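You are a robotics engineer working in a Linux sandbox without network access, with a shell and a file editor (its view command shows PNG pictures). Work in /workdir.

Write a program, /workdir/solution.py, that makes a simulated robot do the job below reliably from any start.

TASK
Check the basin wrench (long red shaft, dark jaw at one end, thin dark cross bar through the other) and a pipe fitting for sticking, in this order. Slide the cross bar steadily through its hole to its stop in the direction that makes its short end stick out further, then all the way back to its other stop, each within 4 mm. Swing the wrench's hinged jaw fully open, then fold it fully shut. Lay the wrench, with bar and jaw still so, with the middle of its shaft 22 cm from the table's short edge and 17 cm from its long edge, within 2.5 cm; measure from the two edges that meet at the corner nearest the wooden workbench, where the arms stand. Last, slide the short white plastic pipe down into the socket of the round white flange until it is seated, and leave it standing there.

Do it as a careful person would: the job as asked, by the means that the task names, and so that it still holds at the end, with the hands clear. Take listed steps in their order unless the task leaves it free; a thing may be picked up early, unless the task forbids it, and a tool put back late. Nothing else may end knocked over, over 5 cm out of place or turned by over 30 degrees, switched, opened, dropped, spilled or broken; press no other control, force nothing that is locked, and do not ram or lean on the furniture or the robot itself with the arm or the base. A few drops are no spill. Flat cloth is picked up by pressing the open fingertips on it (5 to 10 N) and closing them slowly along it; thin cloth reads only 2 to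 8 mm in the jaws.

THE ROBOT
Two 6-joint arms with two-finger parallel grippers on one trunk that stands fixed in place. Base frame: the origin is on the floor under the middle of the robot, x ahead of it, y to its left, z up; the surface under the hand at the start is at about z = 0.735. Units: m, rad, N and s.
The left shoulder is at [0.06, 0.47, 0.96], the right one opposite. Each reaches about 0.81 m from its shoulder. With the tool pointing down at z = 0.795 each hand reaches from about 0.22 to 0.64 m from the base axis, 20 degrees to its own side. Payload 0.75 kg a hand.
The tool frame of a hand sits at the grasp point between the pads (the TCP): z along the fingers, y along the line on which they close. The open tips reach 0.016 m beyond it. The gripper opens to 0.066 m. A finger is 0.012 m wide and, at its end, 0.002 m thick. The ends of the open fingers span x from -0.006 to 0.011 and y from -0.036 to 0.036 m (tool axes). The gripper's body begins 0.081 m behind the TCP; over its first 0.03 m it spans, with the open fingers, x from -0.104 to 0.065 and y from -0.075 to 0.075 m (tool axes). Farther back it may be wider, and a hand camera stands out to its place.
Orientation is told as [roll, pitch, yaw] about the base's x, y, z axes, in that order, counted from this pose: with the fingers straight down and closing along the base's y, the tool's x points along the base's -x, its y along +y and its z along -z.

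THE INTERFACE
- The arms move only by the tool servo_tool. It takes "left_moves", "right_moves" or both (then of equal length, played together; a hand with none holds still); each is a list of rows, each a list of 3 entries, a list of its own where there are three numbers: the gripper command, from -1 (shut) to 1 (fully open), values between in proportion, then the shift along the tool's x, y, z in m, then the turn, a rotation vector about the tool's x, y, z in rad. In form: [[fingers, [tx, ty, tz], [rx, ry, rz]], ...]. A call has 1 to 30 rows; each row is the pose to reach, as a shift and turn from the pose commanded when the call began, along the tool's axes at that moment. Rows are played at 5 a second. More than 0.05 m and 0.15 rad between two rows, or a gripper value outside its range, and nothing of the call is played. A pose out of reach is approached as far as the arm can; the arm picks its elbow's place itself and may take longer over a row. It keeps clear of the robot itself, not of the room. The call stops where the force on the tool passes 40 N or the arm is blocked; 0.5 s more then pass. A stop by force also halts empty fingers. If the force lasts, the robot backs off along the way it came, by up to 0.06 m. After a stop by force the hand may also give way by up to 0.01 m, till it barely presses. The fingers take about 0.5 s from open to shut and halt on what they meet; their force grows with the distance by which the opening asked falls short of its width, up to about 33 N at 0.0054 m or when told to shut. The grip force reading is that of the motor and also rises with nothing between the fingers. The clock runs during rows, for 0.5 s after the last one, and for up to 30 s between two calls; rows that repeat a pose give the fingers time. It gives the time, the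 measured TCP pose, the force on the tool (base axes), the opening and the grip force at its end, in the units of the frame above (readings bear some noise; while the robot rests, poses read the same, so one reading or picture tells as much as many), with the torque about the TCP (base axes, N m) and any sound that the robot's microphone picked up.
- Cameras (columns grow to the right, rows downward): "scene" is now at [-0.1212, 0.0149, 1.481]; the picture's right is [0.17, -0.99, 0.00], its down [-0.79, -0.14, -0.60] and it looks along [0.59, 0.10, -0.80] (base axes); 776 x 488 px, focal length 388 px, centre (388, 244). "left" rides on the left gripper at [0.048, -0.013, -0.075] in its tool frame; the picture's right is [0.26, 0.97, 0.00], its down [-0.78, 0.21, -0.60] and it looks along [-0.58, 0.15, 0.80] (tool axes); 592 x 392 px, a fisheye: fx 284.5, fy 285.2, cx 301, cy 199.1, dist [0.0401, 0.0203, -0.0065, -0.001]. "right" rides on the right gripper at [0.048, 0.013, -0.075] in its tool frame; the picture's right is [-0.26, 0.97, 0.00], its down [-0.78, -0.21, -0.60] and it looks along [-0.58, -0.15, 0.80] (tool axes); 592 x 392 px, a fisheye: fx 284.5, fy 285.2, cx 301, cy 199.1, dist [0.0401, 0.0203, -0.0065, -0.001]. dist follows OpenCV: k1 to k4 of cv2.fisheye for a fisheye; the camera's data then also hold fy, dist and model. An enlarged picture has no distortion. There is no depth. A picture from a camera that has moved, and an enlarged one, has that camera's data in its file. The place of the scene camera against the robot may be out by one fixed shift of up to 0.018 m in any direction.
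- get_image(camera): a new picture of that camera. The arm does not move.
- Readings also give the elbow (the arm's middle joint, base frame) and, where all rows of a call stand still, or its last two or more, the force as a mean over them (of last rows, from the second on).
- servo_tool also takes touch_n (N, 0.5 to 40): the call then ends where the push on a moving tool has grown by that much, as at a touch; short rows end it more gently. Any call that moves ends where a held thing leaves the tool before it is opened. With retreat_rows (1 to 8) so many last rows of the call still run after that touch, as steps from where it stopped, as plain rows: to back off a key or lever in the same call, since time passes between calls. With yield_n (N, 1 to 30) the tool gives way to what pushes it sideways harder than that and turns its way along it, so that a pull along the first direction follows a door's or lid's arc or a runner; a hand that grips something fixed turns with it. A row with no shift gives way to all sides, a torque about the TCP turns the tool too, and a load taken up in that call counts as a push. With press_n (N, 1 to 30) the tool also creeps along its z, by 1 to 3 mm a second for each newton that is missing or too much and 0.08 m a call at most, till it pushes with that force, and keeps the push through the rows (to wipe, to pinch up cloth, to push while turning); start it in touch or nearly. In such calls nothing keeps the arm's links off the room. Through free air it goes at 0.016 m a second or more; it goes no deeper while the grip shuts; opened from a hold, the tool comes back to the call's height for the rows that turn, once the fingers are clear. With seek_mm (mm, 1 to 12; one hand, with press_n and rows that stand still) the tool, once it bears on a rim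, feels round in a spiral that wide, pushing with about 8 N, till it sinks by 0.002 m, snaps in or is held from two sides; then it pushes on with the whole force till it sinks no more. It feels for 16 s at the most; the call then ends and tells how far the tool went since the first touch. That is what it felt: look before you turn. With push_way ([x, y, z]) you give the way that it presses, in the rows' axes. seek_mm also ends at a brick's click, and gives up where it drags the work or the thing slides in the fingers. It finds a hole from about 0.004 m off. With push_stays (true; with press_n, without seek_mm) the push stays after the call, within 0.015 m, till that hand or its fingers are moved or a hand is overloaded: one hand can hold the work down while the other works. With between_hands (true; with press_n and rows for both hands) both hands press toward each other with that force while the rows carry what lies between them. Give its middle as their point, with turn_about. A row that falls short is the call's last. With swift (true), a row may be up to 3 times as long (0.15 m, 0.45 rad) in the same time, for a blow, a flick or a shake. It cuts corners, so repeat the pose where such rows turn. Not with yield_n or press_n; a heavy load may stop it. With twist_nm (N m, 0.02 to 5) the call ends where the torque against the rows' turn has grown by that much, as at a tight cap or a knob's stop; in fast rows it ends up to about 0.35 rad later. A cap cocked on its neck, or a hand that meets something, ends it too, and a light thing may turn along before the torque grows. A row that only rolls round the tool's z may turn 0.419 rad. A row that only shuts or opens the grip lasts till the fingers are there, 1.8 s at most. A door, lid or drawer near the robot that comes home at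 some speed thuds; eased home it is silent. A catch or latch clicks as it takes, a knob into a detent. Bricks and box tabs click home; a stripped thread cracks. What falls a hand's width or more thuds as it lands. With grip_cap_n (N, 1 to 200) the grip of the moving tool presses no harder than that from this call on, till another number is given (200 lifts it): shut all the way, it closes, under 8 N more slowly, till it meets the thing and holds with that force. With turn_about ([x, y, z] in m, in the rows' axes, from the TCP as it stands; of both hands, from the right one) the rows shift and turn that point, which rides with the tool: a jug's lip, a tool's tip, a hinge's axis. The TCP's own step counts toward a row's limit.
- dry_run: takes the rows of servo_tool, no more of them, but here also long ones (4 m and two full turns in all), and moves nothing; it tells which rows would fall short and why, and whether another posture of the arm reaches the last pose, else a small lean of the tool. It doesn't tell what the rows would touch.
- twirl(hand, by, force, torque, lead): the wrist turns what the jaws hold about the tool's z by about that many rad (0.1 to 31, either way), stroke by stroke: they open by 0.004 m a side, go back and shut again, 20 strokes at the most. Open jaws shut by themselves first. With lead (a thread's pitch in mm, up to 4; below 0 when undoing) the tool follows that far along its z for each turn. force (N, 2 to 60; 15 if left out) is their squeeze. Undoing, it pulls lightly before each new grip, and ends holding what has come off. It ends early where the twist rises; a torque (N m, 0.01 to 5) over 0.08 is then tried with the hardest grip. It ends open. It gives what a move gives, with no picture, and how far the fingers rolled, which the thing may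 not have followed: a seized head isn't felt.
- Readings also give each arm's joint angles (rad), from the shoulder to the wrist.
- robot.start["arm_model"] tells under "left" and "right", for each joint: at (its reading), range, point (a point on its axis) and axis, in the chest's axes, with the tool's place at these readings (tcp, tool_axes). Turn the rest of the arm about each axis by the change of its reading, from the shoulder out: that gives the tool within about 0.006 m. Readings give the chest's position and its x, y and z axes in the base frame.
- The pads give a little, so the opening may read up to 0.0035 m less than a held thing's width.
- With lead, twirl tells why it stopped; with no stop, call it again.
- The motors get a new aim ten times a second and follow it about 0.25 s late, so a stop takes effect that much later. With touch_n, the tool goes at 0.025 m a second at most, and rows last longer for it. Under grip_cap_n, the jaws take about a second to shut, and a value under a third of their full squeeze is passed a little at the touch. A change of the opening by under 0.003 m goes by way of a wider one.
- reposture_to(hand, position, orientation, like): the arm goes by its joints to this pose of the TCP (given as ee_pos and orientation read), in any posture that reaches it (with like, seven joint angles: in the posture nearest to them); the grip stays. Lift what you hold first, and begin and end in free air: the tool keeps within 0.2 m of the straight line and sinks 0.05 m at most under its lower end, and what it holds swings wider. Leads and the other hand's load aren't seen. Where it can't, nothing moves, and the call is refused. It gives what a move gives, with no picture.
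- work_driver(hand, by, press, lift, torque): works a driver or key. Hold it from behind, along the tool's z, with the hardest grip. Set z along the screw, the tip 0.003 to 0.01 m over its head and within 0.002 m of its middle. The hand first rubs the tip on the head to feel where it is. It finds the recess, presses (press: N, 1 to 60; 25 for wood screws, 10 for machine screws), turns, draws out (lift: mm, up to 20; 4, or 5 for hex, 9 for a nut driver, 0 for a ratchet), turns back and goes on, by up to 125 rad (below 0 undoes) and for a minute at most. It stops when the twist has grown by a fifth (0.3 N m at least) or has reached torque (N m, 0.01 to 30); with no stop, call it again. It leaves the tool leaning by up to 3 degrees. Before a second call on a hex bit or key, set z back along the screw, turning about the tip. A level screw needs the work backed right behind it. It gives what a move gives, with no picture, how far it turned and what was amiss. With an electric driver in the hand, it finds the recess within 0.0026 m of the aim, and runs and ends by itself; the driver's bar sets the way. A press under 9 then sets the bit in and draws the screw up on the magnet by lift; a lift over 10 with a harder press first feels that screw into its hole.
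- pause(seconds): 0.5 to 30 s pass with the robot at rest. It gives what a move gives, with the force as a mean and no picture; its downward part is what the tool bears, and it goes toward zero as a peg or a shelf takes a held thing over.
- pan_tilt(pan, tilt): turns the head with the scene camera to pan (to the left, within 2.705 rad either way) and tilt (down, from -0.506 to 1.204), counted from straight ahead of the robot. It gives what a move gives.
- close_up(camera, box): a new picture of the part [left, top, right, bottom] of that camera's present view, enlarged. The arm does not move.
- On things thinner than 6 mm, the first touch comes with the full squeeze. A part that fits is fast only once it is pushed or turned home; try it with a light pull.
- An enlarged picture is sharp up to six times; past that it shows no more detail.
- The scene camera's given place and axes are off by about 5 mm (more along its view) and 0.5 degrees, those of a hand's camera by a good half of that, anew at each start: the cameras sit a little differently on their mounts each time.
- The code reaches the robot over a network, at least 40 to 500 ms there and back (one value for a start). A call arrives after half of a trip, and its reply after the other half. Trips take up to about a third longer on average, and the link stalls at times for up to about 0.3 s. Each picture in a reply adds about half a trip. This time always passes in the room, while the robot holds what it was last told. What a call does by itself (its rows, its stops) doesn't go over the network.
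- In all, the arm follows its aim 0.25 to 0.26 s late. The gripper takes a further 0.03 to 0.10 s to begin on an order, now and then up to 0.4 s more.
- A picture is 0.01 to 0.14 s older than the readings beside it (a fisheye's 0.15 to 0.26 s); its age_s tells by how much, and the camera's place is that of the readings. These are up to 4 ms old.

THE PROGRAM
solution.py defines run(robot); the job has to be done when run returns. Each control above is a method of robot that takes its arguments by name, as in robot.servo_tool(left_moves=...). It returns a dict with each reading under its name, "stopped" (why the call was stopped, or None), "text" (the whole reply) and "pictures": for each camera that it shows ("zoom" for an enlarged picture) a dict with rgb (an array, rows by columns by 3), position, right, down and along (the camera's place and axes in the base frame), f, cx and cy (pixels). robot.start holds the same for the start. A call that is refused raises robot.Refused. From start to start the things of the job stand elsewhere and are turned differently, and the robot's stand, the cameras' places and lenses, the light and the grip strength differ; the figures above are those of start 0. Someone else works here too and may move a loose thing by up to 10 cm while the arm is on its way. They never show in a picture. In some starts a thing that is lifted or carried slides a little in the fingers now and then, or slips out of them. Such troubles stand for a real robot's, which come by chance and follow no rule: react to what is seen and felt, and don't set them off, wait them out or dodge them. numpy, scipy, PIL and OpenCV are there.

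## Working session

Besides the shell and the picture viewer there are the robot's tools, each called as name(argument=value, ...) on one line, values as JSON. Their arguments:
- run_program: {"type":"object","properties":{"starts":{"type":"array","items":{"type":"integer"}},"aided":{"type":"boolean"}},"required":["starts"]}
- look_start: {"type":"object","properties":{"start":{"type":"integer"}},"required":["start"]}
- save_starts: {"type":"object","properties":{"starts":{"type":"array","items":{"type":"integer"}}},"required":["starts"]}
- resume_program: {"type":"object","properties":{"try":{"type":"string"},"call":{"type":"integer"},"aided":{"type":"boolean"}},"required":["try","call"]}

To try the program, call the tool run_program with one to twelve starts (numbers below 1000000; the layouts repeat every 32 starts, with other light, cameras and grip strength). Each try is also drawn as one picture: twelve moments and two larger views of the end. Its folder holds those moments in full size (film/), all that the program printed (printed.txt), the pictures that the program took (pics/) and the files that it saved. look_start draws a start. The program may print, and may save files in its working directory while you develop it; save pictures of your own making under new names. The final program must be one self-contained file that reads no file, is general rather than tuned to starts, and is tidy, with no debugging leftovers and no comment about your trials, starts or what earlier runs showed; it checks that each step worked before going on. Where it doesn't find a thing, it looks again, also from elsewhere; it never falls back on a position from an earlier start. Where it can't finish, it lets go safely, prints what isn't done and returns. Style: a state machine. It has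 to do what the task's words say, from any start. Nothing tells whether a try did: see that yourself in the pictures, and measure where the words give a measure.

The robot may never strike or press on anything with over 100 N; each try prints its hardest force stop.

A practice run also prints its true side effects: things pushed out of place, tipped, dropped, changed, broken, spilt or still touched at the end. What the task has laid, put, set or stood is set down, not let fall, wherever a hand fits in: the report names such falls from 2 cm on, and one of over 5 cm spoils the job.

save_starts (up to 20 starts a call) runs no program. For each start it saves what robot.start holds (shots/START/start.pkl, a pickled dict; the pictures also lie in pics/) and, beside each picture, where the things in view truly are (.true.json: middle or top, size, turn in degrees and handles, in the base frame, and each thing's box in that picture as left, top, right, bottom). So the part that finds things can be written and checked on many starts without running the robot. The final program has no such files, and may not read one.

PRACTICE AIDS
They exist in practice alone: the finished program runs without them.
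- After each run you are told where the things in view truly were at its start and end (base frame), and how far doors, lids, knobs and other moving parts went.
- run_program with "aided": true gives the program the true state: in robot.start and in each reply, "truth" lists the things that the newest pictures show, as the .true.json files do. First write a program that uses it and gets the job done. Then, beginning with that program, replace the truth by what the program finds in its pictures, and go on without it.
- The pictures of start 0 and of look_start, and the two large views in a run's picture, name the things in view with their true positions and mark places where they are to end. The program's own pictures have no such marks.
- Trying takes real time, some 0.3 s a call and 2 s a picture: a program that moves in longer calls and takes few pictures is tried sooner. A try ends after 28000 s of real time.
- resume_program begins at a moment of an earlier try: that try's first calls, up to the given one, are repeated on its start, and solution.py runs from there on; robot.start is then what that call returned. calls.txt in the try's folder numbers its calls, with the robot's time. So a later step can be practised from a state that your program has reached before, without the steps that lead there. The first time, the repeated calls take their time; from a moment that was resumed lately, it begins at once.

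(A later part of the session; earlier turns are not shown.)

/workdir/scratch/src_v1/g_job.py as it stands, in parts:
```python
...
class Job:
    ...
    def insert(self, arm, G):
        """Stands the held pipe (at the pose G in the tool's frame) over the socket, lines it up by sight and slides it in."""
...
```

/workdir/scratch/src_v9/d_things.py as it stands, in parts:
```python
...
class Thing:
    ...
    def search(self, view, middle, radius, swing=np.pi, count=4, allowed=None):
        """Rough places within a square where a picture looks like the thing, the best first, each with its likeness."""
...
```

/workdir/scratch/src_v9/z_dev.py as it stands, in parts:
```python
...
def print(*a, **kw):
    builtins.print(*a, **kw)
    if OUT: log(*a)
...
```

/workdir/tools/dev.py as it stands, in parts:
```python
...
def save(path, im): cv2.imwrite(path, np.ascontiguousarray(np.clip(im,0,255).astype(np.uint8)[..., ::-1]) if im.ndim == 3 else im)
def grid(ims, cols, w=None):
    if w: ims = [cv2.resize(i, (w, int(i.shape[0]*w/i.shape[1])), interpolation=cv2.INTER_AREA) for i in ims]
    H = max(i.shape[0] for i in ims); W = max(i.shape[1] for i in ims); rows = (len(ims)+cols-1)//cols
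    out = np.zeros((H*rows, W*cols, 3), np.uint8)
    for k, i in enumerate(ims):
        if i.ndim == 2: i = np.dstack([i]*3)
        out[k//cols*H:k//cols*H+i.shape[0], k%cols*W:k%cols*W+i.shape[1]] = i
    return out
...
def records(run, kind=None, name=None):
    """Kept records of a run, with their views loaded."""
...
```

View /workdir/scratch/o.png

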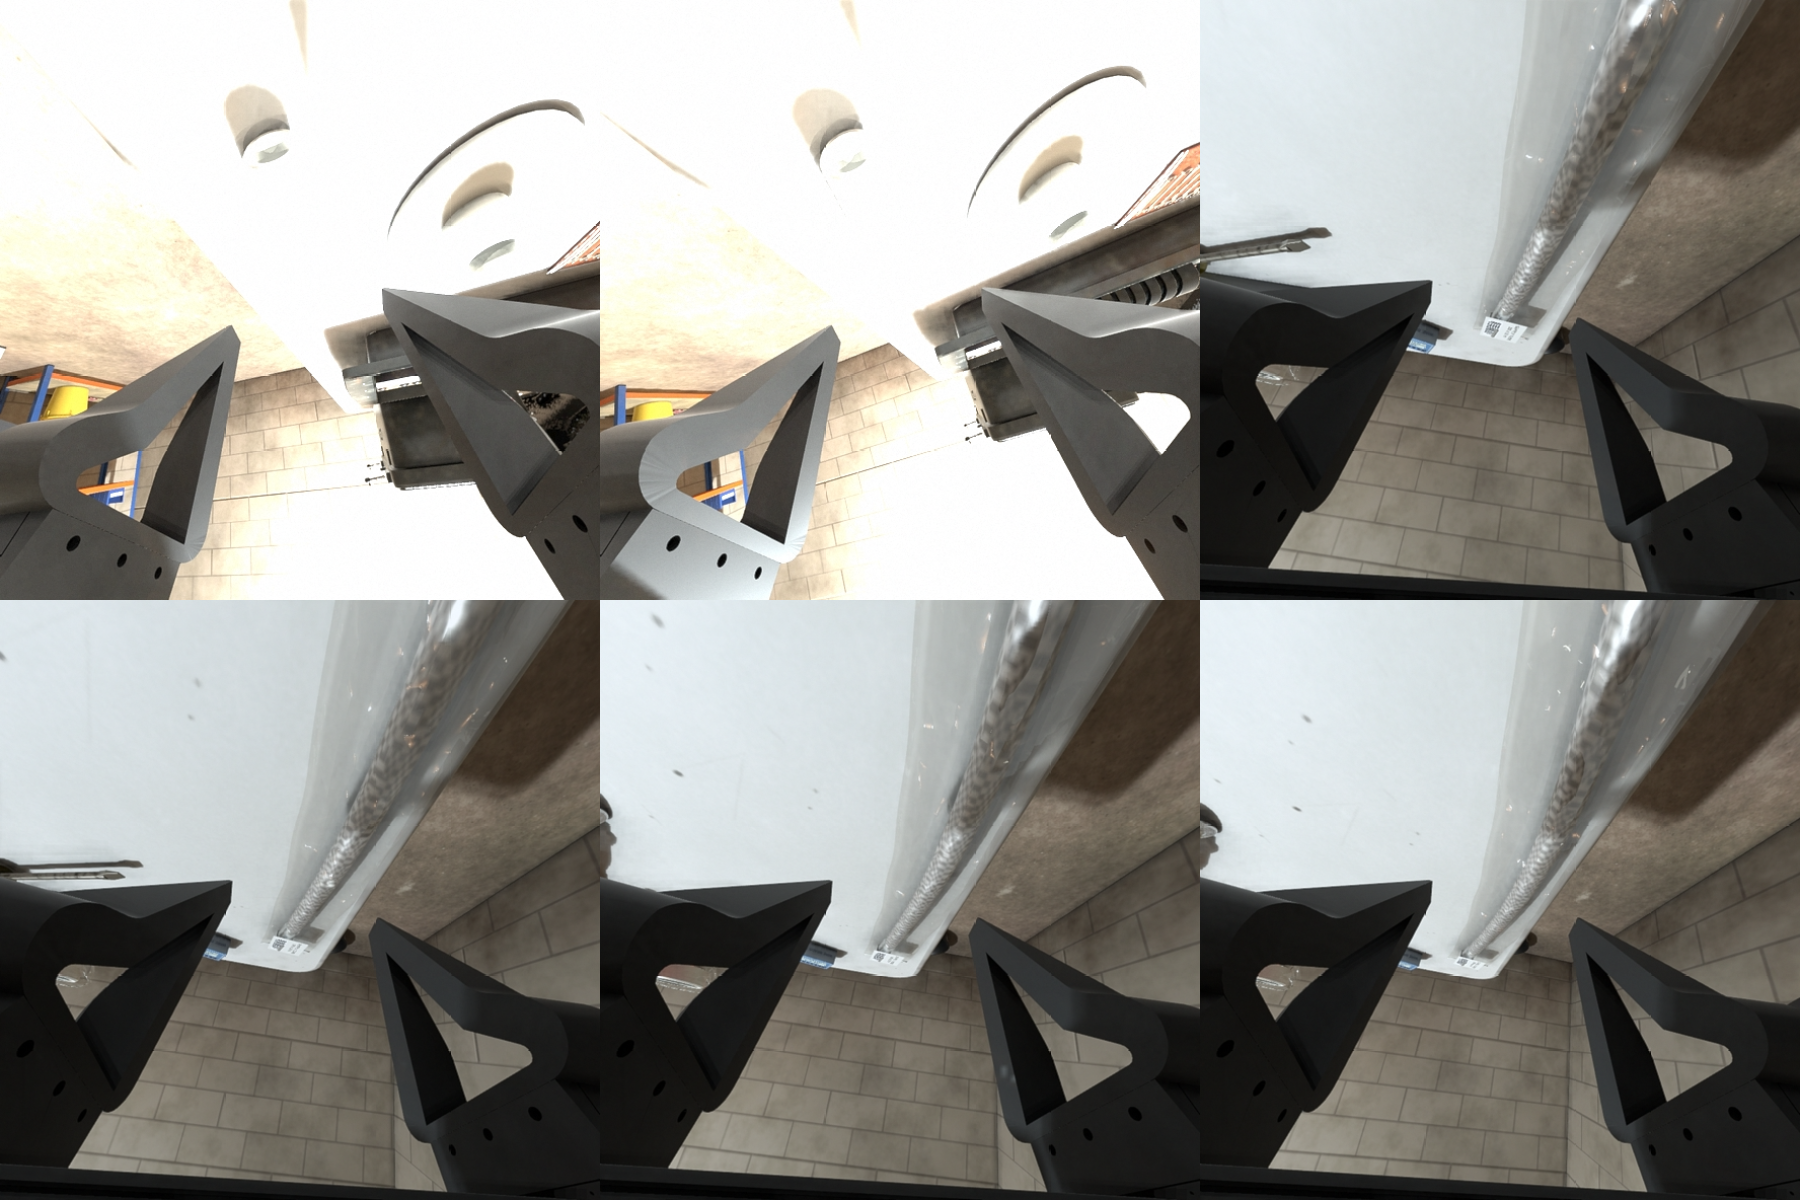

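```bash
cd /workdir; cat src/a_geo.py; cat src/c_arm.py
```

```text
import collections
import copy
import itertools
import time  # dev

import cv2
import numpy as np
from scipy.optimize import least_squares
from scipy.spatial.transform import Rotation

X, Y, Z = np.eye(3)
DOWN = np.diag([-1.0, 1.0, -1.0])
TABLE = 0.735


class Trouble(Exception):
    """A step did not go as it should."""


# ---------------------------------------------------------------- geometry

def first_of(row):
    return row[0]


def norm(v):
    return np.linalg.norm(v, axis=-1)


def unit(v):
    v = np.asarray(v, float)
    return v / (norm(v)[..., None] + 1e-12)


def turn(rotvec):
    return cv2.Rodrigues(np.array(rotvec, float))[0]


def rotvec(R):
    return Rotation.from_matrix(R).as_rotvec()


def nearest_rotation(M):
    u, _, vt = np.linalg.svd(M)
    return u @ vt


def frame(R=np.eye(3), p=(0, 0, 0)):
    T = np.eye(4)
    T[:3, :3], T[:3, 3] = R, p
    return T


def flat_frame(x, y, z, yaw):
    return frame(turn(Z * yaw), (x, y, z))


def yaw_of(T):
    return np.arctan2(T[1, 0], T[0, 0])


def wrap(angle):
    return (angle + np.pi) % (2 * np.pi) - np.pi


def apply(T, points):
    return np.asarray(points, float) @ T[:3, :3].T + T[:3, 3]


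def inv(T):
    return frame(T[:3, :3].T, -T[:3, :3].T @ T[:3, 3])


def shifted(T, d):
    return frame(T[:3, :3], T[:3, 3] + d)


def nudged(T, x):
    """T shifted by x[:3] and turned about its own origin by x[3:], both in the outer axes."""
    return frame(turn(x[3:6]) @ T[:3, :3], T[:3, 3] + x[:3])


def swung(T, point, rotation):
    """T turned about a point."""
    R = turn(rotation)
    return frame(R, point - R @ point) @ T


def gap(A, B):
    """The shift and turn that nudge A to B."""
    return np.r_[B[:3, 3] - A[:3, 3], rotvec(B[:3, :3] @ A[:3, :3].T)]


def between(A, B, step=0.01, angle=0.05):
    """Poses on the straight way from A to B, without A."""
    g = gap(A, B)
    n = int(max(1, np.ceil(norm(g[:3]) / step), np.ceil(norm(g[3:]) / angle)))
    return [nudged(A, g * i / n) for i in range(1, n + 1)]


def ring(centre, axis, radius, n=32):
    a = unit(axis)
    u = unit(np.cross(a, Z if abs(a[2]) < 0.9 else X))
    t = np.linspace(0, 2 * np.pi, n, endpoint=False)[:, None]
    return np.asarray(centre, float) + radius * (np.cos(t) * u + np.sin(t) * np.cross(a, u))


def rod(a, b, radius, n=32):
    d = np.subtract(b, a)
    return np.vstack([ring(a, d, radius, n), ring(b, d, radius, n)])


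def prism(outline, z0, z1):
    return np.array([(x, y, z) for x, y in outline for z in (z0, z1)], float)


def whiteness(rgb):
    """The colour of the lit table: that of a picture's bright parts."""
    colours = rgb[::4, ::4].reshape(-1, 3)
    return np.median(colours[colours.min(1) >= np.percentile(colours.min(1), 92)], 0)


class View:
    """An enlarged (undistorted) picture with its camera."""

    def __init__(self, data):
        self.rgb = data['rgb']
        self.white = whiteness(self.rgb)
        self.f = float(data['f'])
        self.centre = np.array([data['cx'], data['cy']], float)
        axes = np.array([data['right'], data['down'], data['along']], float).T
        self.told = frame(nearest_rotation(axes), data['position'])
        self.pose = self.told
        self.joints = None
        self.blind = None
        self.features = None

    @property
    def eye(self):
        return self.pose[:3, 3]

    def local(self, points):
        return (np.asarray(points, float) - self.eye) @ self.pose[:3, :3]

    def project(self, points):
        q = self.local(points)
        return q[..., :2] / np.maximum(q[..., 2:], 0.01) * self.f + self.centre

    def local_ray(self, uv):
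        m = (np.asarray(uv, float) - self.centre) / self.f
        return unit(np.concatenate([m, np.ones(m.shape[:-1] + (1,))], -1))

    def hit(self, uv, z):
        d = self.local_ray(uv) @ self.pose[:3, :3].T
        return self.eye + d * ((z - self.eye[2]) / d[..., 2])[..., None]

    def shows(self, points):
        uv, size = self.project(points), np.array(self.rgb.shape[1::-1])
        ok = (self.local(points)[..., 2] > 0.03) & ((uv > 3) & (uv < size - 4)).all(-1)
        if self.blind is not None:
            i = np.clip(np.round(uv), 0, size - 1).astype(int)
            ok &= ~self.blind[i[..., 1], i[..., 0]]
        return ok

    def glare(self, uv):
        """Whether the picture is burnt out at these pixels."""
        c, r = np.round(uv).astype(int).T
        return np.mean([self.rgb[r + i, c + j].min(-1) for i in (-2, 0, 2) for j in (-2, 0, 2)], 0) > 250

    def pixels(self):
        return np.dstack(np.meshgrid(*map(np.arange, self.rgb.shape[1::-1])))

    def from_above(self, middle, n, cell, z):
        """The picture laid on the plane z, n cells each way from the middle (rows run along y), and which cells it shows."""
        s = np.arange(-n, n + 1) * cell
        x, y = np.meshgrid(middle[0] + s, middle[1] + s)
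        points = np.dstack([x, y, np.full(x.shape, z)])
        uv = np.clip(self.project(points), -9999, 9999).astype(np.float32)
        smooth = cv2.GaussianBlur(self.rgb, (0, 0), max(0.3, 0.3 * cell * self.f / norm(points[n, n] - self.eye)))
        return cv2.remap(smooth, uv[..., 0], uv[..., 1], cv2.INTER_LINEAR, borderMode=cv2.BORDER_REPLICATE), self.shows(points)


# ---------------------------------------------------------------- the arms

JOINTS = [0, 1, 3, 4, 5, 6]
OPEN = 0.066
TIP = 0.016
FINGERTIPS = np.array([[0.004, -OPEN / 2, TIP], [0.004, OPEN / 2, TIP]])
WEDGE = np.array([(0.0086, 0, TIP), (-0.0012, 0, TIP), (0.0086, 0.0014, TIP), (0.0133, 0.002, -0.008),
                  (0.0133, 0.0124, -0.008), (-0.0093, 0.002, -0.008), (-0.0093, 0.0124, -0.008)])
KNUCKLE = np.array([(x, y, -0.04) for x in (-0.019, 0.019) for y in (0.004, 0.03)])
FINGERS = [[((WEDGE + Y * OPEN / 2) * [1, side, 1], DARK, 0.0005) for side in (-1, 1)]]
HAND_BODY = np.array([(x, y, z) for x in (-0.104, -0.02, 0.065) for y in (-0.075, 0, 0.075) for z in (-0.081, -0.125)]
                     + [(x, y, -0.23) for x in (-0.05, 0.05) for y in (-0.05, 0.05)])
HAND_OUTLINE = np.vstack([HAND_BODY] + [np.linspace((0.012, 0.038, TIP), (0.03, 0.075, -0.081), 12) * [x, y, 1]
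                                        for x in (-1, 1) for y in (-1, 1)])
STAND_FRONT, STAND_TOP = 0.17, 0.835
TALL_CLUTTER = 0.07
SHOULDER_STRENGTH, COMPLIANCE = 17.2, 0.003
TRUST = np.array([0.6, 0.6, 0.6, 0.3, 0.3, 0.3])


class Chain:
    """The kinematics of one arm."""

    def __init__(self, model, chest):
        self.at = np.array(model['at'])[JOINTS]
        self.range = np.array(model['range'])[JOINTS]
        self.points = apply(chest, np.array(model['point'])[JOINTS])
        self.axes = unit(np.array(model['axis'])[JOINTS]) @ chest[:3, :3].T
        self.tool = chest @ frame(nearest_rotation(np.array(model['tool_axes']).T), model['tcp'])
        T, J, points = self.forward(np.zeros(6))
        self.home = T, points, J[3:].T

    def forward(self, q):
        """The tool's pose, the Jacobian and the joints' places."""
        T = np.eye(4)
        points, axes = np.empty((2, 6, 3))
        for j, (a, p, d) in enumerate(zip(self.axes, self.points, q - self.at)):
            points[j], axes[j] = T[:3, :3] @ p + T[:3, 3], T[:3, :3] @ a
            R = turn(a * d)
            T = T @ frame(R, p - R @ p)
        T = T @ self.tool
        return T, np.vstack([np.cross(axes, T[:3, 3] - points).T, axes.T]), points

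    def pose(self, q):
        return self.forward(q)[0]

    def posture(self, T):
        """The joint angles that reach T with the elbow up and the wrist bent forward, or None."""
        home, points, axes = self.home
        shoulder, out = points[1], np.cross(axes[1], Z)
        upper, fore = points[2] - shoulder, points[4] - points[2]
        wrist = apply(T @ inv(home), points[4]) - shoulder
        a, b, c = norm(upper), norm(fore), norm(wrist)
        if not abs(a - b) < c < a + b:
            return None
        lean = np.arctan2(norm(wrist[:2]), wrist[2])
        q1 = np.arctan2(np.cross(out, wrist) @ axes[0], out @ wrist)
        q2 = lean - np.arccos((a * a + c * c - b * b) / (2 * a * c)) - np.arctan2(upper @ out, upper[2])
        q3 = lean + np.arccos((b * b + c * c - a * a) / (2 * b * c)) - np.arctan2(fore @ out, fore[2]) - q2
        basis = np.array([axes[3], axes[4], np.cross(axes[3], axes[4])])
        M = basis @ (turn(axes[0] * q1) @ turn(axes[1] * (q2 + q3))).T @ T[:3, :3] @ home[:3, :3].T @ basis.T
        q4, q5 = np.arctan2(M[1, 0], -M[2, 0]), np.arctan2(np.hypot(M[1, 0], M[2, 0]), M[0, 0])
        q6 = np.arctan2(M[0, 1], M[0, 2]) * np.sign(axes[3] @ axes[5])
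        return np.array([q1, q2, q3, q4, q5, q6])

    def margin(self, q):
        return np.minimum(q - self.range[:, 0], self.range[:, 1] - q).min()


class Arm:
    """One arm. Poses are true ones: the joints' zero errors are taken out, and their friction is aimed past."""

    def __init__(self, robot, side):
        self.robot, self.side = robot, side
        start = robot.start
        chest = frame(nearest_rotation(np.array(start['chest axes']).T), start['chest position'])
        self.chain = Chain(start['arm_model'][side], chest)
        self.shoulder = self.chain.points[1]
        self.base, self.zero = np.eye(4), np.zeros(6)
        self.fingers, self.weight, self.strength = 1.0, 0.0, SHOULDER_STRENGTH
        self.read(start)
        self.mount = self.told_mount = inv(self.chain.pose(self.q)) @ View(start['pictures'][side]).told
        self.blind = None
        self.aim = self.q + self.lags(self.q).mean(0)

    def read(self, reply):
        side = self.side
        R = Rotation.from_euler('xyz', reply[side + '_orientation']).as_matrix() @ DOWN
        self.q = self.joints_at(frame(R, reply[side + '_ee_pos']), np.array(reply[side + '_joint angles'])[JOINTS])
        self.width = reply[side + '_grip_width']
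        self.bearing = reply[side + '_force'][2]
        self.stopped = reply.get('stopped') or ('it fell short' if 'out of reach' in reply.get('text', '') else None)

    def joints_at(self, T, near):
        A, J, _ = self.chain.forward(near)
        weight = np.array([5.0, 5, 5, 1, 1, 1])
        J = J * weight[:, None]
        return near + np.linalg.solve(J.T @ J + 0.003 * np.eye(6), J.T @ (gap(A, T) * weight))

    @property
    def pose(self):
        return self.base @ self.chain.pose(self.q + self.zero)

    def azimuth(self, point):
        return np.arctan2(point[1] - self.shoulder[1], point[0] - self.shoulder[0])

    def lags(self, q):
        """How far the aim must lie from each joint to move it down, and to move it up its range."""
        T, J, points = self.chain.forward(q)
        reach = 0.5 * (norm((points[4] - points[1])[:2]) + norm((T[:3, 3] - points[1])[:2]))
        return np.array([[-0.003, -0.010 - 0.06 * reach, -0.0115, -0.0015, -0.003, -0.0015],
                         [0.003, 0.002, 0.001, 0.0015, 0.003, 0.0015]]) + np.outer([0.008, COMPLIANCE], J[2] * self.weight)

    def give(self, force):
        """How far the tool must be sent beyond what it touches to press down with this force."""
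        return force * COMPLIANCE * (self.chain.forward(self.q)[1][2] ** 2).sum()

    def play(self, aims, fingers=None):
        """Sends joint aims as rows."""
        fingers = self.fingers if fingers is None else float(fingers)
        for k in range(0, len(aims), 30):
            back = inv(self.chain.pose(self.aim))
            steps = [back @ self.chain.pose(a) for a in aims[k:k + 30]]
            rows = [[fingers, D[:3, 3].tolist(), rotvec(D[:3, :3]).tolist()] for D in steps]
            self.read(self.robot.servo_tool(**{self.side + '_moves': rows}))
            self.fingers, self.aim = fingers, aims[k + len(rows) - 1]
            if self.stopped:
                self.aim = self.q.copy()
                raise Trouble('the %s arm was stopped: %s' % (self.side, self.stopped))

    def run_joints(self, path, free=True):
        """Runs through true joint angles. In free air, where the arm ends tells where its aim lies."""
        aim, aims = self.aim, []
        held, way = self.q.copy(), np.zeros(6)
        for q in np.array(path) - self.zero:
            low, high = self.lags(q)
            moves = np.abs(q - held) > 0.001
            way = np.where(moves, np.sign(q - held), way)
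            held = np.where(moves, q, held)
            target = np.where(moves, q + np.where(way > 0, high, low), aim)
            g = gap(self.chain.pose(aim), self.chain.pose(target))
            n = int(max(1, np.ceil(norm(g[:3]) / 0.045), np.ceil(norm(g[3:]) / 0.135)))
            aims += list(np.linspace(aim, target, n + 1)[1:])
            aim = target
        before = self.q, self.aim  # dev
        self.play(aims + [aim])
        keep('move', [], side=self.side, q0=before[0], aim0=before[1], aims=np.array(aims), path=np.array(path) - self.zero, q=self.q, way=way, free=free, width=self.width)  # dev
        if free:
            low, high = self.lags(self.q)
            self.aim = self.aim + (way != 0) * TRUST * (self.q + np.where(way > 0, high, low) - self.aim)

    def relax(self):
        """Stops pushing on or holding up whatever the hand is at."""
        self.weight = 0.0
        self.play(list(np.linspace(self.aim, self.q + self.lags(self.q).mean(0), 3)[1:]))

    def room(self, T):
        """How far the hand keeps from the robot's stand and the arm's own foot."""
        points = apply(T, HAND_OUTLINE)
        stand = np.maximum(points[:, 0] - STAND_FRONT, points[:, 2] - STAND_TOP)
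        return min(stand.min(), norm((points - self.shoulder)[:, :2]).min() - 0.14)

    def strain(self, q):
        """Grows as a posture nears a joint's end, a straight elbow or wrist, or the stand; infinite where it is no good."""
        slack = np.array([(self.chain.margin(q - self.zero) - 0.03) / 0.25, (q[2] - 0.8) / 0.55,
                          (q[4] - 0.2) / 0.35, (self.room(self.chain.pose(q)) - 0.005) / 0.02])
        return np.inf if slack.min() < 0 else (np.maximum(0, 1 - slack) ** 2).sum()

    def joint_path(self, poses, start=None):
        """True joint angles for poses in a row, or None if the arm cannot run through them. A joint may fall a little short at its end."""
        path, back, last = [], inv(self.base), start
        for T in poses:
            q = self.chain.posture(back @ T)
            if q is None:
                return None
            near = self.zero if last is None else last
            q = near + wrap(q - near)
            if self.chain.margin(q - self.zero) < -0.06 or (last is not None and np.abs(q - last).max() > 2.0):
                return None
            last = np.clip(q - self.zero, *(self.chain.range + [0.01, -0.01]).T) + self.zero
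            path.append(last)
        return path

    def cost(self, poses):
        """How awkward it is to run through these poses; infinite if it cannot be done."""
        path = self.joint_path(poses)
        return np.inf if path is None else max(map(self.strain, path))

    def moment(self, q, weight):
        """The torque that the arm and its load put on the shoulder."""
        T, _, points = self.chain.forward(q)
        return norm((np.array([points[2], points[4], T[:3, 3]]) - points[1])[:, :2]) @ [12, 18, 4.5 + weight]

    def can_carry(self, poses, weight):
        """Whether the shoulder is strong enough to rise wherever these poses ask it to."""
        path = self.joint_path(poses)
        return path is not None and all(b[1] >= a[1] or self.moment(a, weight) < self.strength for a, b in zip(path, path[1:]))

    def travel(self, T, height, load=np.zeros((0, 3)), headroom=lambda points: 0):
        """Goes to T by turning the joints evenly. On the way the shoulder lifts the fingers and their load (points in the
        tool's frame) to a height above the table, or to the headroom where that is more, and the hand's body over the tall things."""
        def clearance(q):
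            pose = self.base @ self.chain.pose(q)
            tips, body, whole = (apply(pose, np.vstack(parts)) - Z * TABLE for parts in ([FINGERTIPS, load], [HAND_BODY], [HAND_OUTLINE, load]))
            return np.array([tips[:, 2].min(), body[:, 2].min(), (whole[:, 2] - headroom(whole)).min(), self.room(self.chain.pose(q))])

        goal = self.joint_path([T])
        if goal is None:
            raise Trouble('a pose is out of the %s arm\'s reach' % self.side)
        start, end = self.q + self.zero, goal[0]
        distance = max(norm(gap(self.pose, T)[:3]) / 0.033, norm(end - start) / 0.13)
        n = int(distance * (1.5 if len(load) else 1)) + 3
        ease = (1 - np.cos(np.linspace(0, np.pi, n + 1)[1:])) / 4 + np.linspace(0, 0.5, n + 1)[1:]
        path = start + np.outer(ease, end - start)
        first, last = clearance(start), clearance(end)
        for i, q in enumerate(path[:-1], 1):
            least = np.min([[height, max(height, TALL_CLUTTER + 0.005), 0, 0.035], first + 0.025 * i, last + 0.025 * (n - i)], 0)
            while (clearance(q) < least).any() and q[1] > -0.8:
                q[1] -= 0.005
        self.run_joints(path)

    def follow(self, poses, free=True):
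        path = self.joint_path(poses, self.q + self.zero)
        if path is None:
            raise Trouble('a pose is out of the %s arm\'s reach' % self.side)
        self.run_joints(path, free)

    def go(self, T, step=0.015, free=True):
        self.follow(between(self.pose, T, step, step * 4 + 0.02), free)

    def grip(self, opening):
        """Sets the fingers; 0 shuts them hard."""
        self.play([self.aim] * 4, np.clip(2 * opening / OPEN - 1, -1, 1))

    def look(self, box=(60, 0, 540, 330)):
        view = View(self.robot.close_up(camera=self.side, box=list(box))['pictures']['zoom'])
        view.joints = self.joints_at(view.told @ inv(self.told_mount), self.q)
        self.place(view)
        view.blind = self.blind if self.fingers > 0.9 else self.finger_mask(view)
        return view

    def place(self, view):
        view.pose = self.base @ self.chain.pose(view.joints + self.zero) @ self.mount

    def finger_mask(self, view):
        mask = np.zeros(view.rgb.shape[:2], np.uint8)
        for side in (-1, 1):
            corners = apply(view.pose @ inv(self.mount), (np.vstack([WEDGE, KNUCKLE]) + Y * self.width / 2) * [1, side, 1])
            cv2.fillConvexPoly(mask, cv2.convexHull(view.project(corners).astype(np.int32)), 1)
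        dark = view.rgb.mean(2) < 0.35 * view.white.mean()
        return cv2.dilate(cv2.dilate(mask, np.ones((13, 13))) * dark, np.ones((7, 7))) > 0

    def viewpoint(self, target, distance, yaw=0.0, pitch=0.0, roll=0.0):
        """A good pose to look at a target from, near the one asked for, or None. The yaw counts from straight out."""
        options = []
        for lean, short in itertools.product((0, -0.15, 0.15, -0.3, -0.45), (0, 0.05, 0.1)):
            out = turn(Z * self.azimuth(target))
            R = out @ turn(Y * lean) @ turn(Z * yaw) @ turn(Y * pitch) @ turn(X * roll) @ DOWN
            sight = self.mount[:3, 3] + self.mount[:3, :3] @ unit([0, -0.35, 1]) * distance
            T = frame(R, target - out @ X * short - R @ sight)
            if apply(T, np.vstack([FINGERTIPS, HAND_BODY]))[:, 2].min() > TABLE + 0.085:
                options.append((self.cost([T]) + 0.5 * abs(lean) + 3 * short, T))
        cost, T = min(options, key=first_of, default=(np.inf, None))
        return T if np.isfinite(cost) else None

    def calibrate(self, views):
        """Finds the joints' zero errors and the camera's seat from points that the views share. Tells whether it could."""
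        grey = np.array([cv2.cvtColor(v.rgb, cv2.COLOR_RGB2GRAY) for v in views])
        dark = cv2.morphologyEx((grey.max(0) < 75).astype(np.uint8), cv2.MORPH_OPEN, np.ones((3, 3)))
        patches = cv2.connectedComponents(cv2.dilate(dark, np.ones((13, 13))))[1]
        self.blind = np.isin(patches, patches[-1]) & (patches > 0)
        sift, equalise = cv2.SIFT_create(1500, contrastThreshold=0.008), cv2.createCLAHE(3, (6, 6))
        found = [sift.detectAndCompute(equalise.apply(g), (~self.blind).astype(np.uint8)) for g in grey]
        pairs = []
        for i, j in itertools.combinations(range(len(views)), 2):
            a, b = shared_points(found[i], found[j], views[i])
            pairs += [(i, j, *u, *v) for u, v in zip(views[i].local_ray(a), views[j].local_ray(b))]
        if len(pairs) < 200:
            return False
        pairs = np.array(pairs)
        first, second = pairs[:, :2].T.astype(int)
        tips = self.seen_fingertips(views)
        spread = np.array([0.001, 0.003, 0.01, 0.1, 0.1, 0.2, 0.004, 0.004, 0.004, 0.005, 0.005, 0.005])

        def misses(x):
            mount = nudged(self.told_mount, x[6:])
            T = np.array([self.chain.pose(v.joints + x[:6]) @ mount for v in views])
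            a = np.einsum('nij,nj->ni', T[first, :3, :3], pairs[:, 2:5])
            b = np.einsum('nij,nj->ni', T[second, :3, :3], pairs[:, 5:8])
            stride = T[second, :3, 3] - T[first, :3, 3]
            na, nb = np.cross(stride, a), np.cross(stride, b)
            pixels = (na * b).sum(1) / np.hypot(norm(na), norm(nb)) * views[0].f
            pixels = np.sign(pixels) * softness * np.sqrt(np.log1p((pixels / softness) ** 2))
            seat = [] if tips is None else (apply(mount, tips) - FINGERTIPS).ravel() / 0.0003
            return np.r_[pixels, seat, 2 * x / spread]

        x = np.zeros(12)
        for softness in (20, 4, 1):
            fit = least_squares(misses, x, x_scale=spread)
            x = fit.x
        log('calibrated', self.side, len(views), len(pairs), tips is not None, np.degrees(x[:6]).round(2), (x[6:9] * 1000).round(1), np.degrees(x[9:]).round(2), np.median(np.abs(fit.fun)).round(2))  # dev
        if tips is None or np.median(np.abs(fit.fun)) > 0.5:
            return False
        self.base, self.zero, self.mount = np.eye(4), x[:6], nudged(self.told_mount, x[6:])
        for view in views:
            view.blind = self.blind
            self.place(view)
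        return True

    def seen_fingertips(self, views):
        """The open fingertips in the camera's frame, from each pixel's brightest moment; None if they are unclear."""
        view = copy.copy(views[0])
        view.rgb = np.max([v.rgb for v in views], 0)
        view.pose, view.features = self.told_mount, None
        view.blind = np.min([norm(view.pixels() - uv) for uv in view.project(FINGERTIPS)], 0) > view.f / 6

        def poses(x):
            return [frame(turn(Z * x[3]), x[:3])]

        fit = Fit([view], FINGERS, poses, np.zeros(4), [0.005, 0.005, 0.005, 0.007], (0.012, 0.006, 0.003, 0.001))
        return view.local(apply(poses(fit.x)[0], FINGERTIPS)) if fit.support() > 0.7 else None


def shared_points(first, second, view):
    """The pixels of two pictures that show the same points."""
    none = np.zeros((2, 0, 2))
    if min(len(first[0]), len(second[0])) < 15:
        return none
    good = [a for a, b in cv2.BFMatcher().knnMatch(first[1], second[1], k=2) if a.distance < 0.75 * b.distance]
    if len(good) < 15:
        return none
    a = np.array([first[0][m.queryIdx].pt for m in good])
    b = np.array([second[0][m.trainIdx].pt for m in good])
    K = np.array([[view.f, 0, view.centre[0]], [0, view.f, view.centre[1]], [0, 0, 1]])
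    ok = cv2.findEssentialMat(a, b, K, cv2.RANSAC, 0.999, 0.8)[1]
    if ok is None or ok.sum() < 12:
        return none
    keep = np.flatnonzero(ok)[::max(1, int(ok.sum()) // 80)]
    return a[keep], b[keep]
```

```bash
cd /workdir; cat > scratch/m2.py <<'E'
import sys; sys.path.insert(0,'tools')
from dev import *
import collections
rows=[]
for run in sorted(glob.glob('runs/05[468]_*')):
    try: R = records(os.path.basename(run),'track')
    except Exception as e: continue
    s=[]
    for r in R:
        v=r['views'][0] if r['views'] else None
        if v is not None and v.joints is not None:
            s.append((r['name'][0], round(float((v.rgb.min(2)>=250).mean()),2)))
    print(os.path.basename(run), ' '.join('%s%.2f'%x for x in s if x[1]>0.03), '| n', len(s))
E
python3 scratch/m2.py
```

```text
054_start200 b0.10 b0.06 b0.04 b0.06 b0.13 b0.27 | n 14
054_start207 b0.09 | n 14
054_start212  | n 14
054_start213  | n 17
054_start214 b0.10 b0.06 b0.13 | n 14
054_start215 b0.04 | n 14
054_start216 b0.13 w0.11 | n 13
054_start217  | n 12
054_start218 b0.06 b0.27 b0.08 b0.23 w0.15 w0.16 w0.19 | n 16
054_start219  | n 14
054_start220 b0.06 b0.15 b0.10 b0.09 b0.07 b0.06 b0.04 b0.04 | n 18
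054_start221  | n 17
058_start256 w0.04 | n 16
058_start257 b0.06 | n 17
058_start258 b0.08 b0.04 b0.09 | n 20
058_start259 b0.04 | n 16
058_start261  | n 15
058_start273 b0.05 b0.06 | n 17
058_start276 b0.50 b0.45 b0.43 b0.46 b0.46 w0.50 w0.53 | n 27
058_start277 b0.04 | n 17
058_start278  | n 14
058_start280 b0.12 b0.40 b0.26 b0.24 b0.09 | n 16
058_start283  | n 14
058_start287 b0.07 b0.06 | n 12
```

```bash
cd /workdir; cat > scratch/m3.py <<'E'
import sys; sys.path.insert(0,'tools')
from dev import *
ims=[]
for p in ['runs/058_start276/pics/000_right.png','runs/058_start276/pics/000_left.png']:
    ims.append(cv2.resize(cv2.imread(p)[...,::-1],(600,400)))
R = records('058_start276','track')
for r in R:
    v=r['views'][0]
    if v.joints is not None and (v.rgb.min(2)>=250).mean()>0.2: ims.append(cv2.resize(v.rgb,(600,412))); print(v.path, v.rgb.shape, r['name'])
save('scratch/o.png', grid(ims,3,500))
E
python3 scratch/m3.py; grep -n "close_up" runs/058_start276/calls.txt | sed -n '1,200p' | awk 'NR>70 && NR<100' | cut -c1-150; cat src/z_dev.py; cat tools/build.sh
```

```text
/workdir/runs/058_start276/pics/044_zoom.png (592, 592, 3) basin wrench
/workdir/runs/058_start276/pics/087_zoom.png (592, 592, 3) basin wrench
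/workdir/runs/058_start276/pics/101_zoom.png (592, 592, 3) basin wrench
/workdir/runs/058_start276/pics/103_zoom.png (592, 592, 3) basin wrench
/workdir/runs/058_start276/pics/117_zoom.png (592, 592, 3) basin wrench
/workdir/runs/058_start276/pics/188_zoom.png (592, 592, 3) white pipe
/workdir/runs/058_start276/pics/198_zoom.png (592, 592, 3) white pipe
169:169 407.0 s close_up
170:170 407.5 s close_up
171:171 408.0 s close_up
172:172 409.4 s close_up
173:173 415.3 s close_up
175:175 419.5 s close_up
177:177 426.7 s close_up
179:179 429.7 s close_up
181:181 432.5 s close_up
183:183 435.5 s close_up
185:185 438.4 s close_up
187:187 446.3 s close_up
188:188 446.8 s close_up
189:189 447.3 s close_up
190:190 447.8 s close_up
191:191 449.2 s close_up
192:192 449.9 s close_up
194:194 459.8 s close_up
196:196 467.1 s close_up
198:198 475.3 s close_up
199:199 475.9 s close_up
200:200 476.3 s close_up
201:201 477.0 s close_up
202:202 478.4 s close_up
203:203 483.9 s close_up
205:205 488.2 s close_up
207:207 495.9 s close_up
210:210 505.5 s close_up
211:211 506.0 s close_up
import pickle
np.set_printoptions(suppress=True, linewidth=200)
import builtins
def log(*a):
    if OUT: builtins.print(*a, file=OUT[0], flush=True)
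    else: builtins.print(*a)
def print(*a, **kw):
    builtins.print(*a, **kw)
    if OUT: log(*a)
OUT = []
def truth(reply, name):
    for t in reply.get('truth', []):
        if t['name'] == name: return t
class Spy:
    def __init__(s, robot): s.r = robot; s.start = robot.start; s.Refused = robot.Refused; s.n = 0; s.last = robot.start; s.f = open('trace.txt', 'w'); OUT[:] = [open('out.txt', 'w')]
    def __getattr__(s, name):
        def call(**kw):
            r = getattr(s.r, name)(**kw); s.n += 1; s.last = r; report(s)
            side = 'left' if 'left_moves' in kw or kw.get('hand') == 'left' else 'right'
            opts = {k: (np.degrees(v).round().astype(int).tolist() if k == 'like' else v) for k, v in kw.items() if not k.endswith('_moves') and k not in ('position', 'orientation')}
            extra = [l for l in r['text'].split('\n') if not l.startswith(('t:', 'left_', 'right_', 'chest', 'head', 'left joints', 'right joints'))]
            s.f.write(f"{s.n} {name} {opts} t={r.get('t')} " + (f"{side} p={r[side+'_ee_pos']} o={r[side+'_orientation']} F={r[side+'_force']} T={r[side+'_ft_torque']} w={r[side+'_grip_width']} g={r[side+'_grasp_force']} " if 'left_ee_pos' in r else '') + ' | '.join(extra)[:400] + '\n'); s.f.flush()
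            return r
        return call
def state(reply):
    w, b, j = (truth(reply, n) for n in ('basin wrench', 'wrench cross bar', 'wrench jaw'))
    return f"W {w and (w['centre'], w['yaw'], w['tilt'])} bar {b and b['now']} jaw {j and j['now']}"

SEEN = {}
KEPT = []
def report(robot):
    for t in robot.last.get('truth', []): SEEN[t['name']] = t
    if not SEEN: return ''
    now = {t['name'] for t in robot.last.get('truth', [])}
    def g(n, f): return (f(SEEN[n]) + ('' if n in now else '?')) if n in SEEN else '-'
    pose = lambda t: '%d,%d,%d y%d t%d' % (*[round(c * 1000) for c in t['centre']], t['yaw'], t['tilt'])
    return ' | '.join(['W ' + g('basin wrench', pose), g('wrench cross bar', lambda t: str(t['now'])), g('wrench jaw', lambda t: str(t['now'])),
                       'P ' + g('white pipe stub', pose), 'F ' + g('socket flange', pose)])
def meta(view):
    d = {k: v for k, v in view.__dict__.items() if k not in ('rgb', 'features', 'blind')}
    d['blind'] = None if view.blind is None else np.packbits(view.blind)
    d['sum'] = int(view.rgb.astype(np.int64).sum())
    return d
def keep(kind, views, **kw):
    KEPT.append({'kind': kind, 'views': [meta(v) for v in views], 'truth': copy.deepcopy(SEEN), **copy.deepcopy(kw)})
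def save_kept():
    pickle.dump(KEPT, open('log.pkl', 'wb'))
import os
class Pk(pickle.Pickler):
    def persistent_id(s, o):
        if isinstance(o, Spy): return 'robot'
        if isinstance(o, type) and globals().get(o.__name__) is o and o.__module__ == Job.__module__: return 'c:' + o.__name__
class Unpk(pickle.Unpickler):
    def persistent_load(s, p): return s.robot if p == 'robot' else globals()[p[2:]]
def checkpoint(job, name, **kw):
    if 'truth' not in job.robot.start or name in ('set_up', 'calibrate', 'recover'): return
    job.bench.whole.features = None
    with open('ck_%03d_%s.pkl' % (job.robot.n, name), 'wb') as f:
        Pk(f).dump({'job': job, 'name': name, 'n': job.robot.n, 'start': job.robot.start, 'seen': SEEN, **kw})
def restore(robot, path):
    u = Unpk(open(path, 'rb')); u.robot = robot; D = u.load()
    robot.n, robot.start = D['n'], D['start']; SEEN.update(D['seen'])
    return D
#!/bin/bash
# usage: build.sh [extra.py]   |   build.sh final   |   build.sh resume runs/NNN/ck_x.pkl
cd /workdir
if [ "$1" = final ]; then cat src/[a-y]_*.py | grep -v '# dev$' | sed 's/  # final$//' > solution.py
elif [ "$1" = resume ]; then cat src/[a-z]_*.py | grep -v '# final$' > solution.py
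cat >> solution.py <<EOT
def run(robot):
    D = restore(Spy(robot), '/workdir/$2')
    D['job'].run_from(getattr(D['job'], D['name']))
EOT
else cat src/[a-z]_*.py $1 | grep -v '# final$' > solution.py; fi
python3 -m py_compile solution.py
```

View /workdir/scratch/o.png

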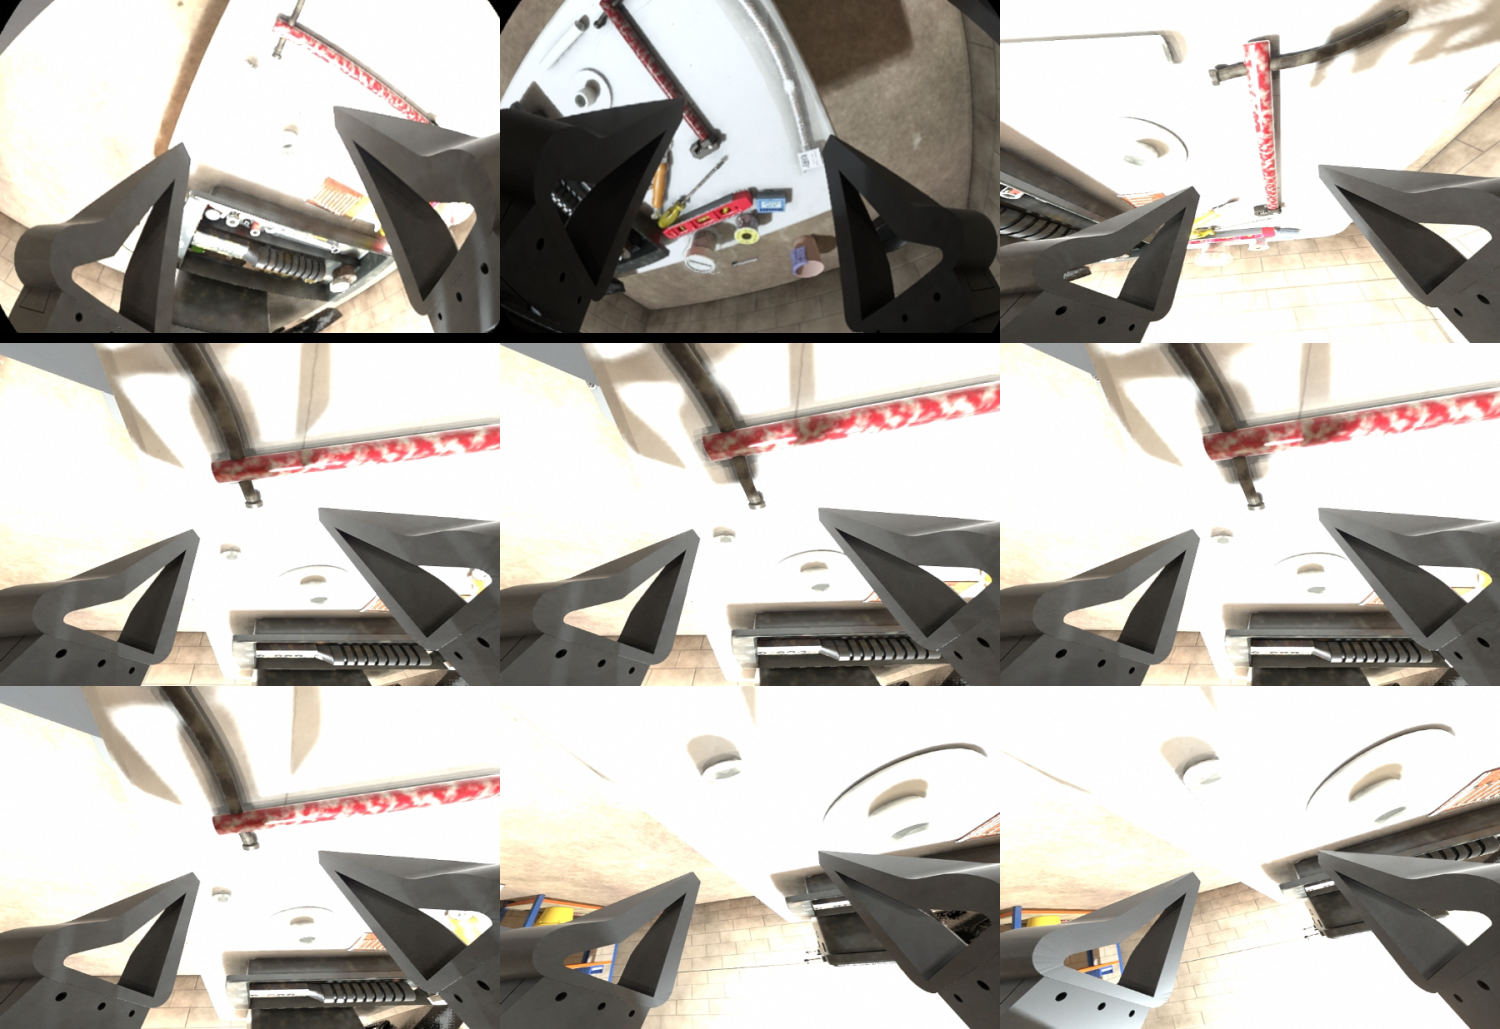

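```bash
cd /workdir; cat > scratch/m4.py <<'E'
import glob, cv2, numpy as np, re
S={}
for d in sorted(glob.glob('runs/*_start*'))+sorted(glob.glob('shots/*')):
    m=re.search(r'(\d+)$',d)
    if not m: continue
    s=int(m.group(1))
    if s in S: continue
    r=[]
    for c in ('left','right','scene'):
        p=glob.glob(d+'/pics/000_%s.png'%c)
        if not p: break
        im=cv2.imread(p[0]); r.append(((im.min(2)>=250).mean(), np.percentile(im.min(2),80)))
    if len(r)==3: S[s]=r
print(len(S))
for k,c in enumerate(('left','right','scene')):
    L=sorted(S.items(), key=lambda t:-t[1][k][0])
    print(c, ' '.join('%d:%.2f'%(s,r[k][0]) for s,r in L[:16]))
    L=sorted(S.items(), key=lambda t:t[1][k][1])
    print('  dark', ' '.join('%d:%d'%(s,r[k][1]) for s,r in L[:10]))
E
python3 scratch/m4.py; ls shots | wc -l
```

```text
124
left 124:0.24 201:0.20 30:0.19 240:0.16 233:0.16 20:0.16 33:0.16 242:0.16 60:0.15 227:0.14 204:0.14 78:0.12 258:0.11 12:0.11 214:0.11 231:0.11
  dark 37:92 69:94 165:94 133:98 5:99 229:99 14:100 99:100 277:101 79:102
right 276:0.43 280:0.24 76:0.22 226:0.21 231:0.21 13:0.21 12:0.21 102:0.20 204:0.20 216:0.20 230:0.20 222:0.20 257:0.19 73:0.19 10:0.19 214:0.19
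  dark 229:90 165:93 100:100 37:101 28:106 69:106 5:109 101:122 60:129 242:130
scene 33:0.06 233:0.06 0:0.05 26:0.05 213:0.05 236:0.05 244:0.05 80:0.04 201:0.04 287:0.04 124:0.04 21:0.04 222:0.04 50:0.04 13:0.04 24:0.04
  dark 19:69 212:82 217:89 98:92 79:93 228:94 225:95 5:96 70:96 223:96
32
```

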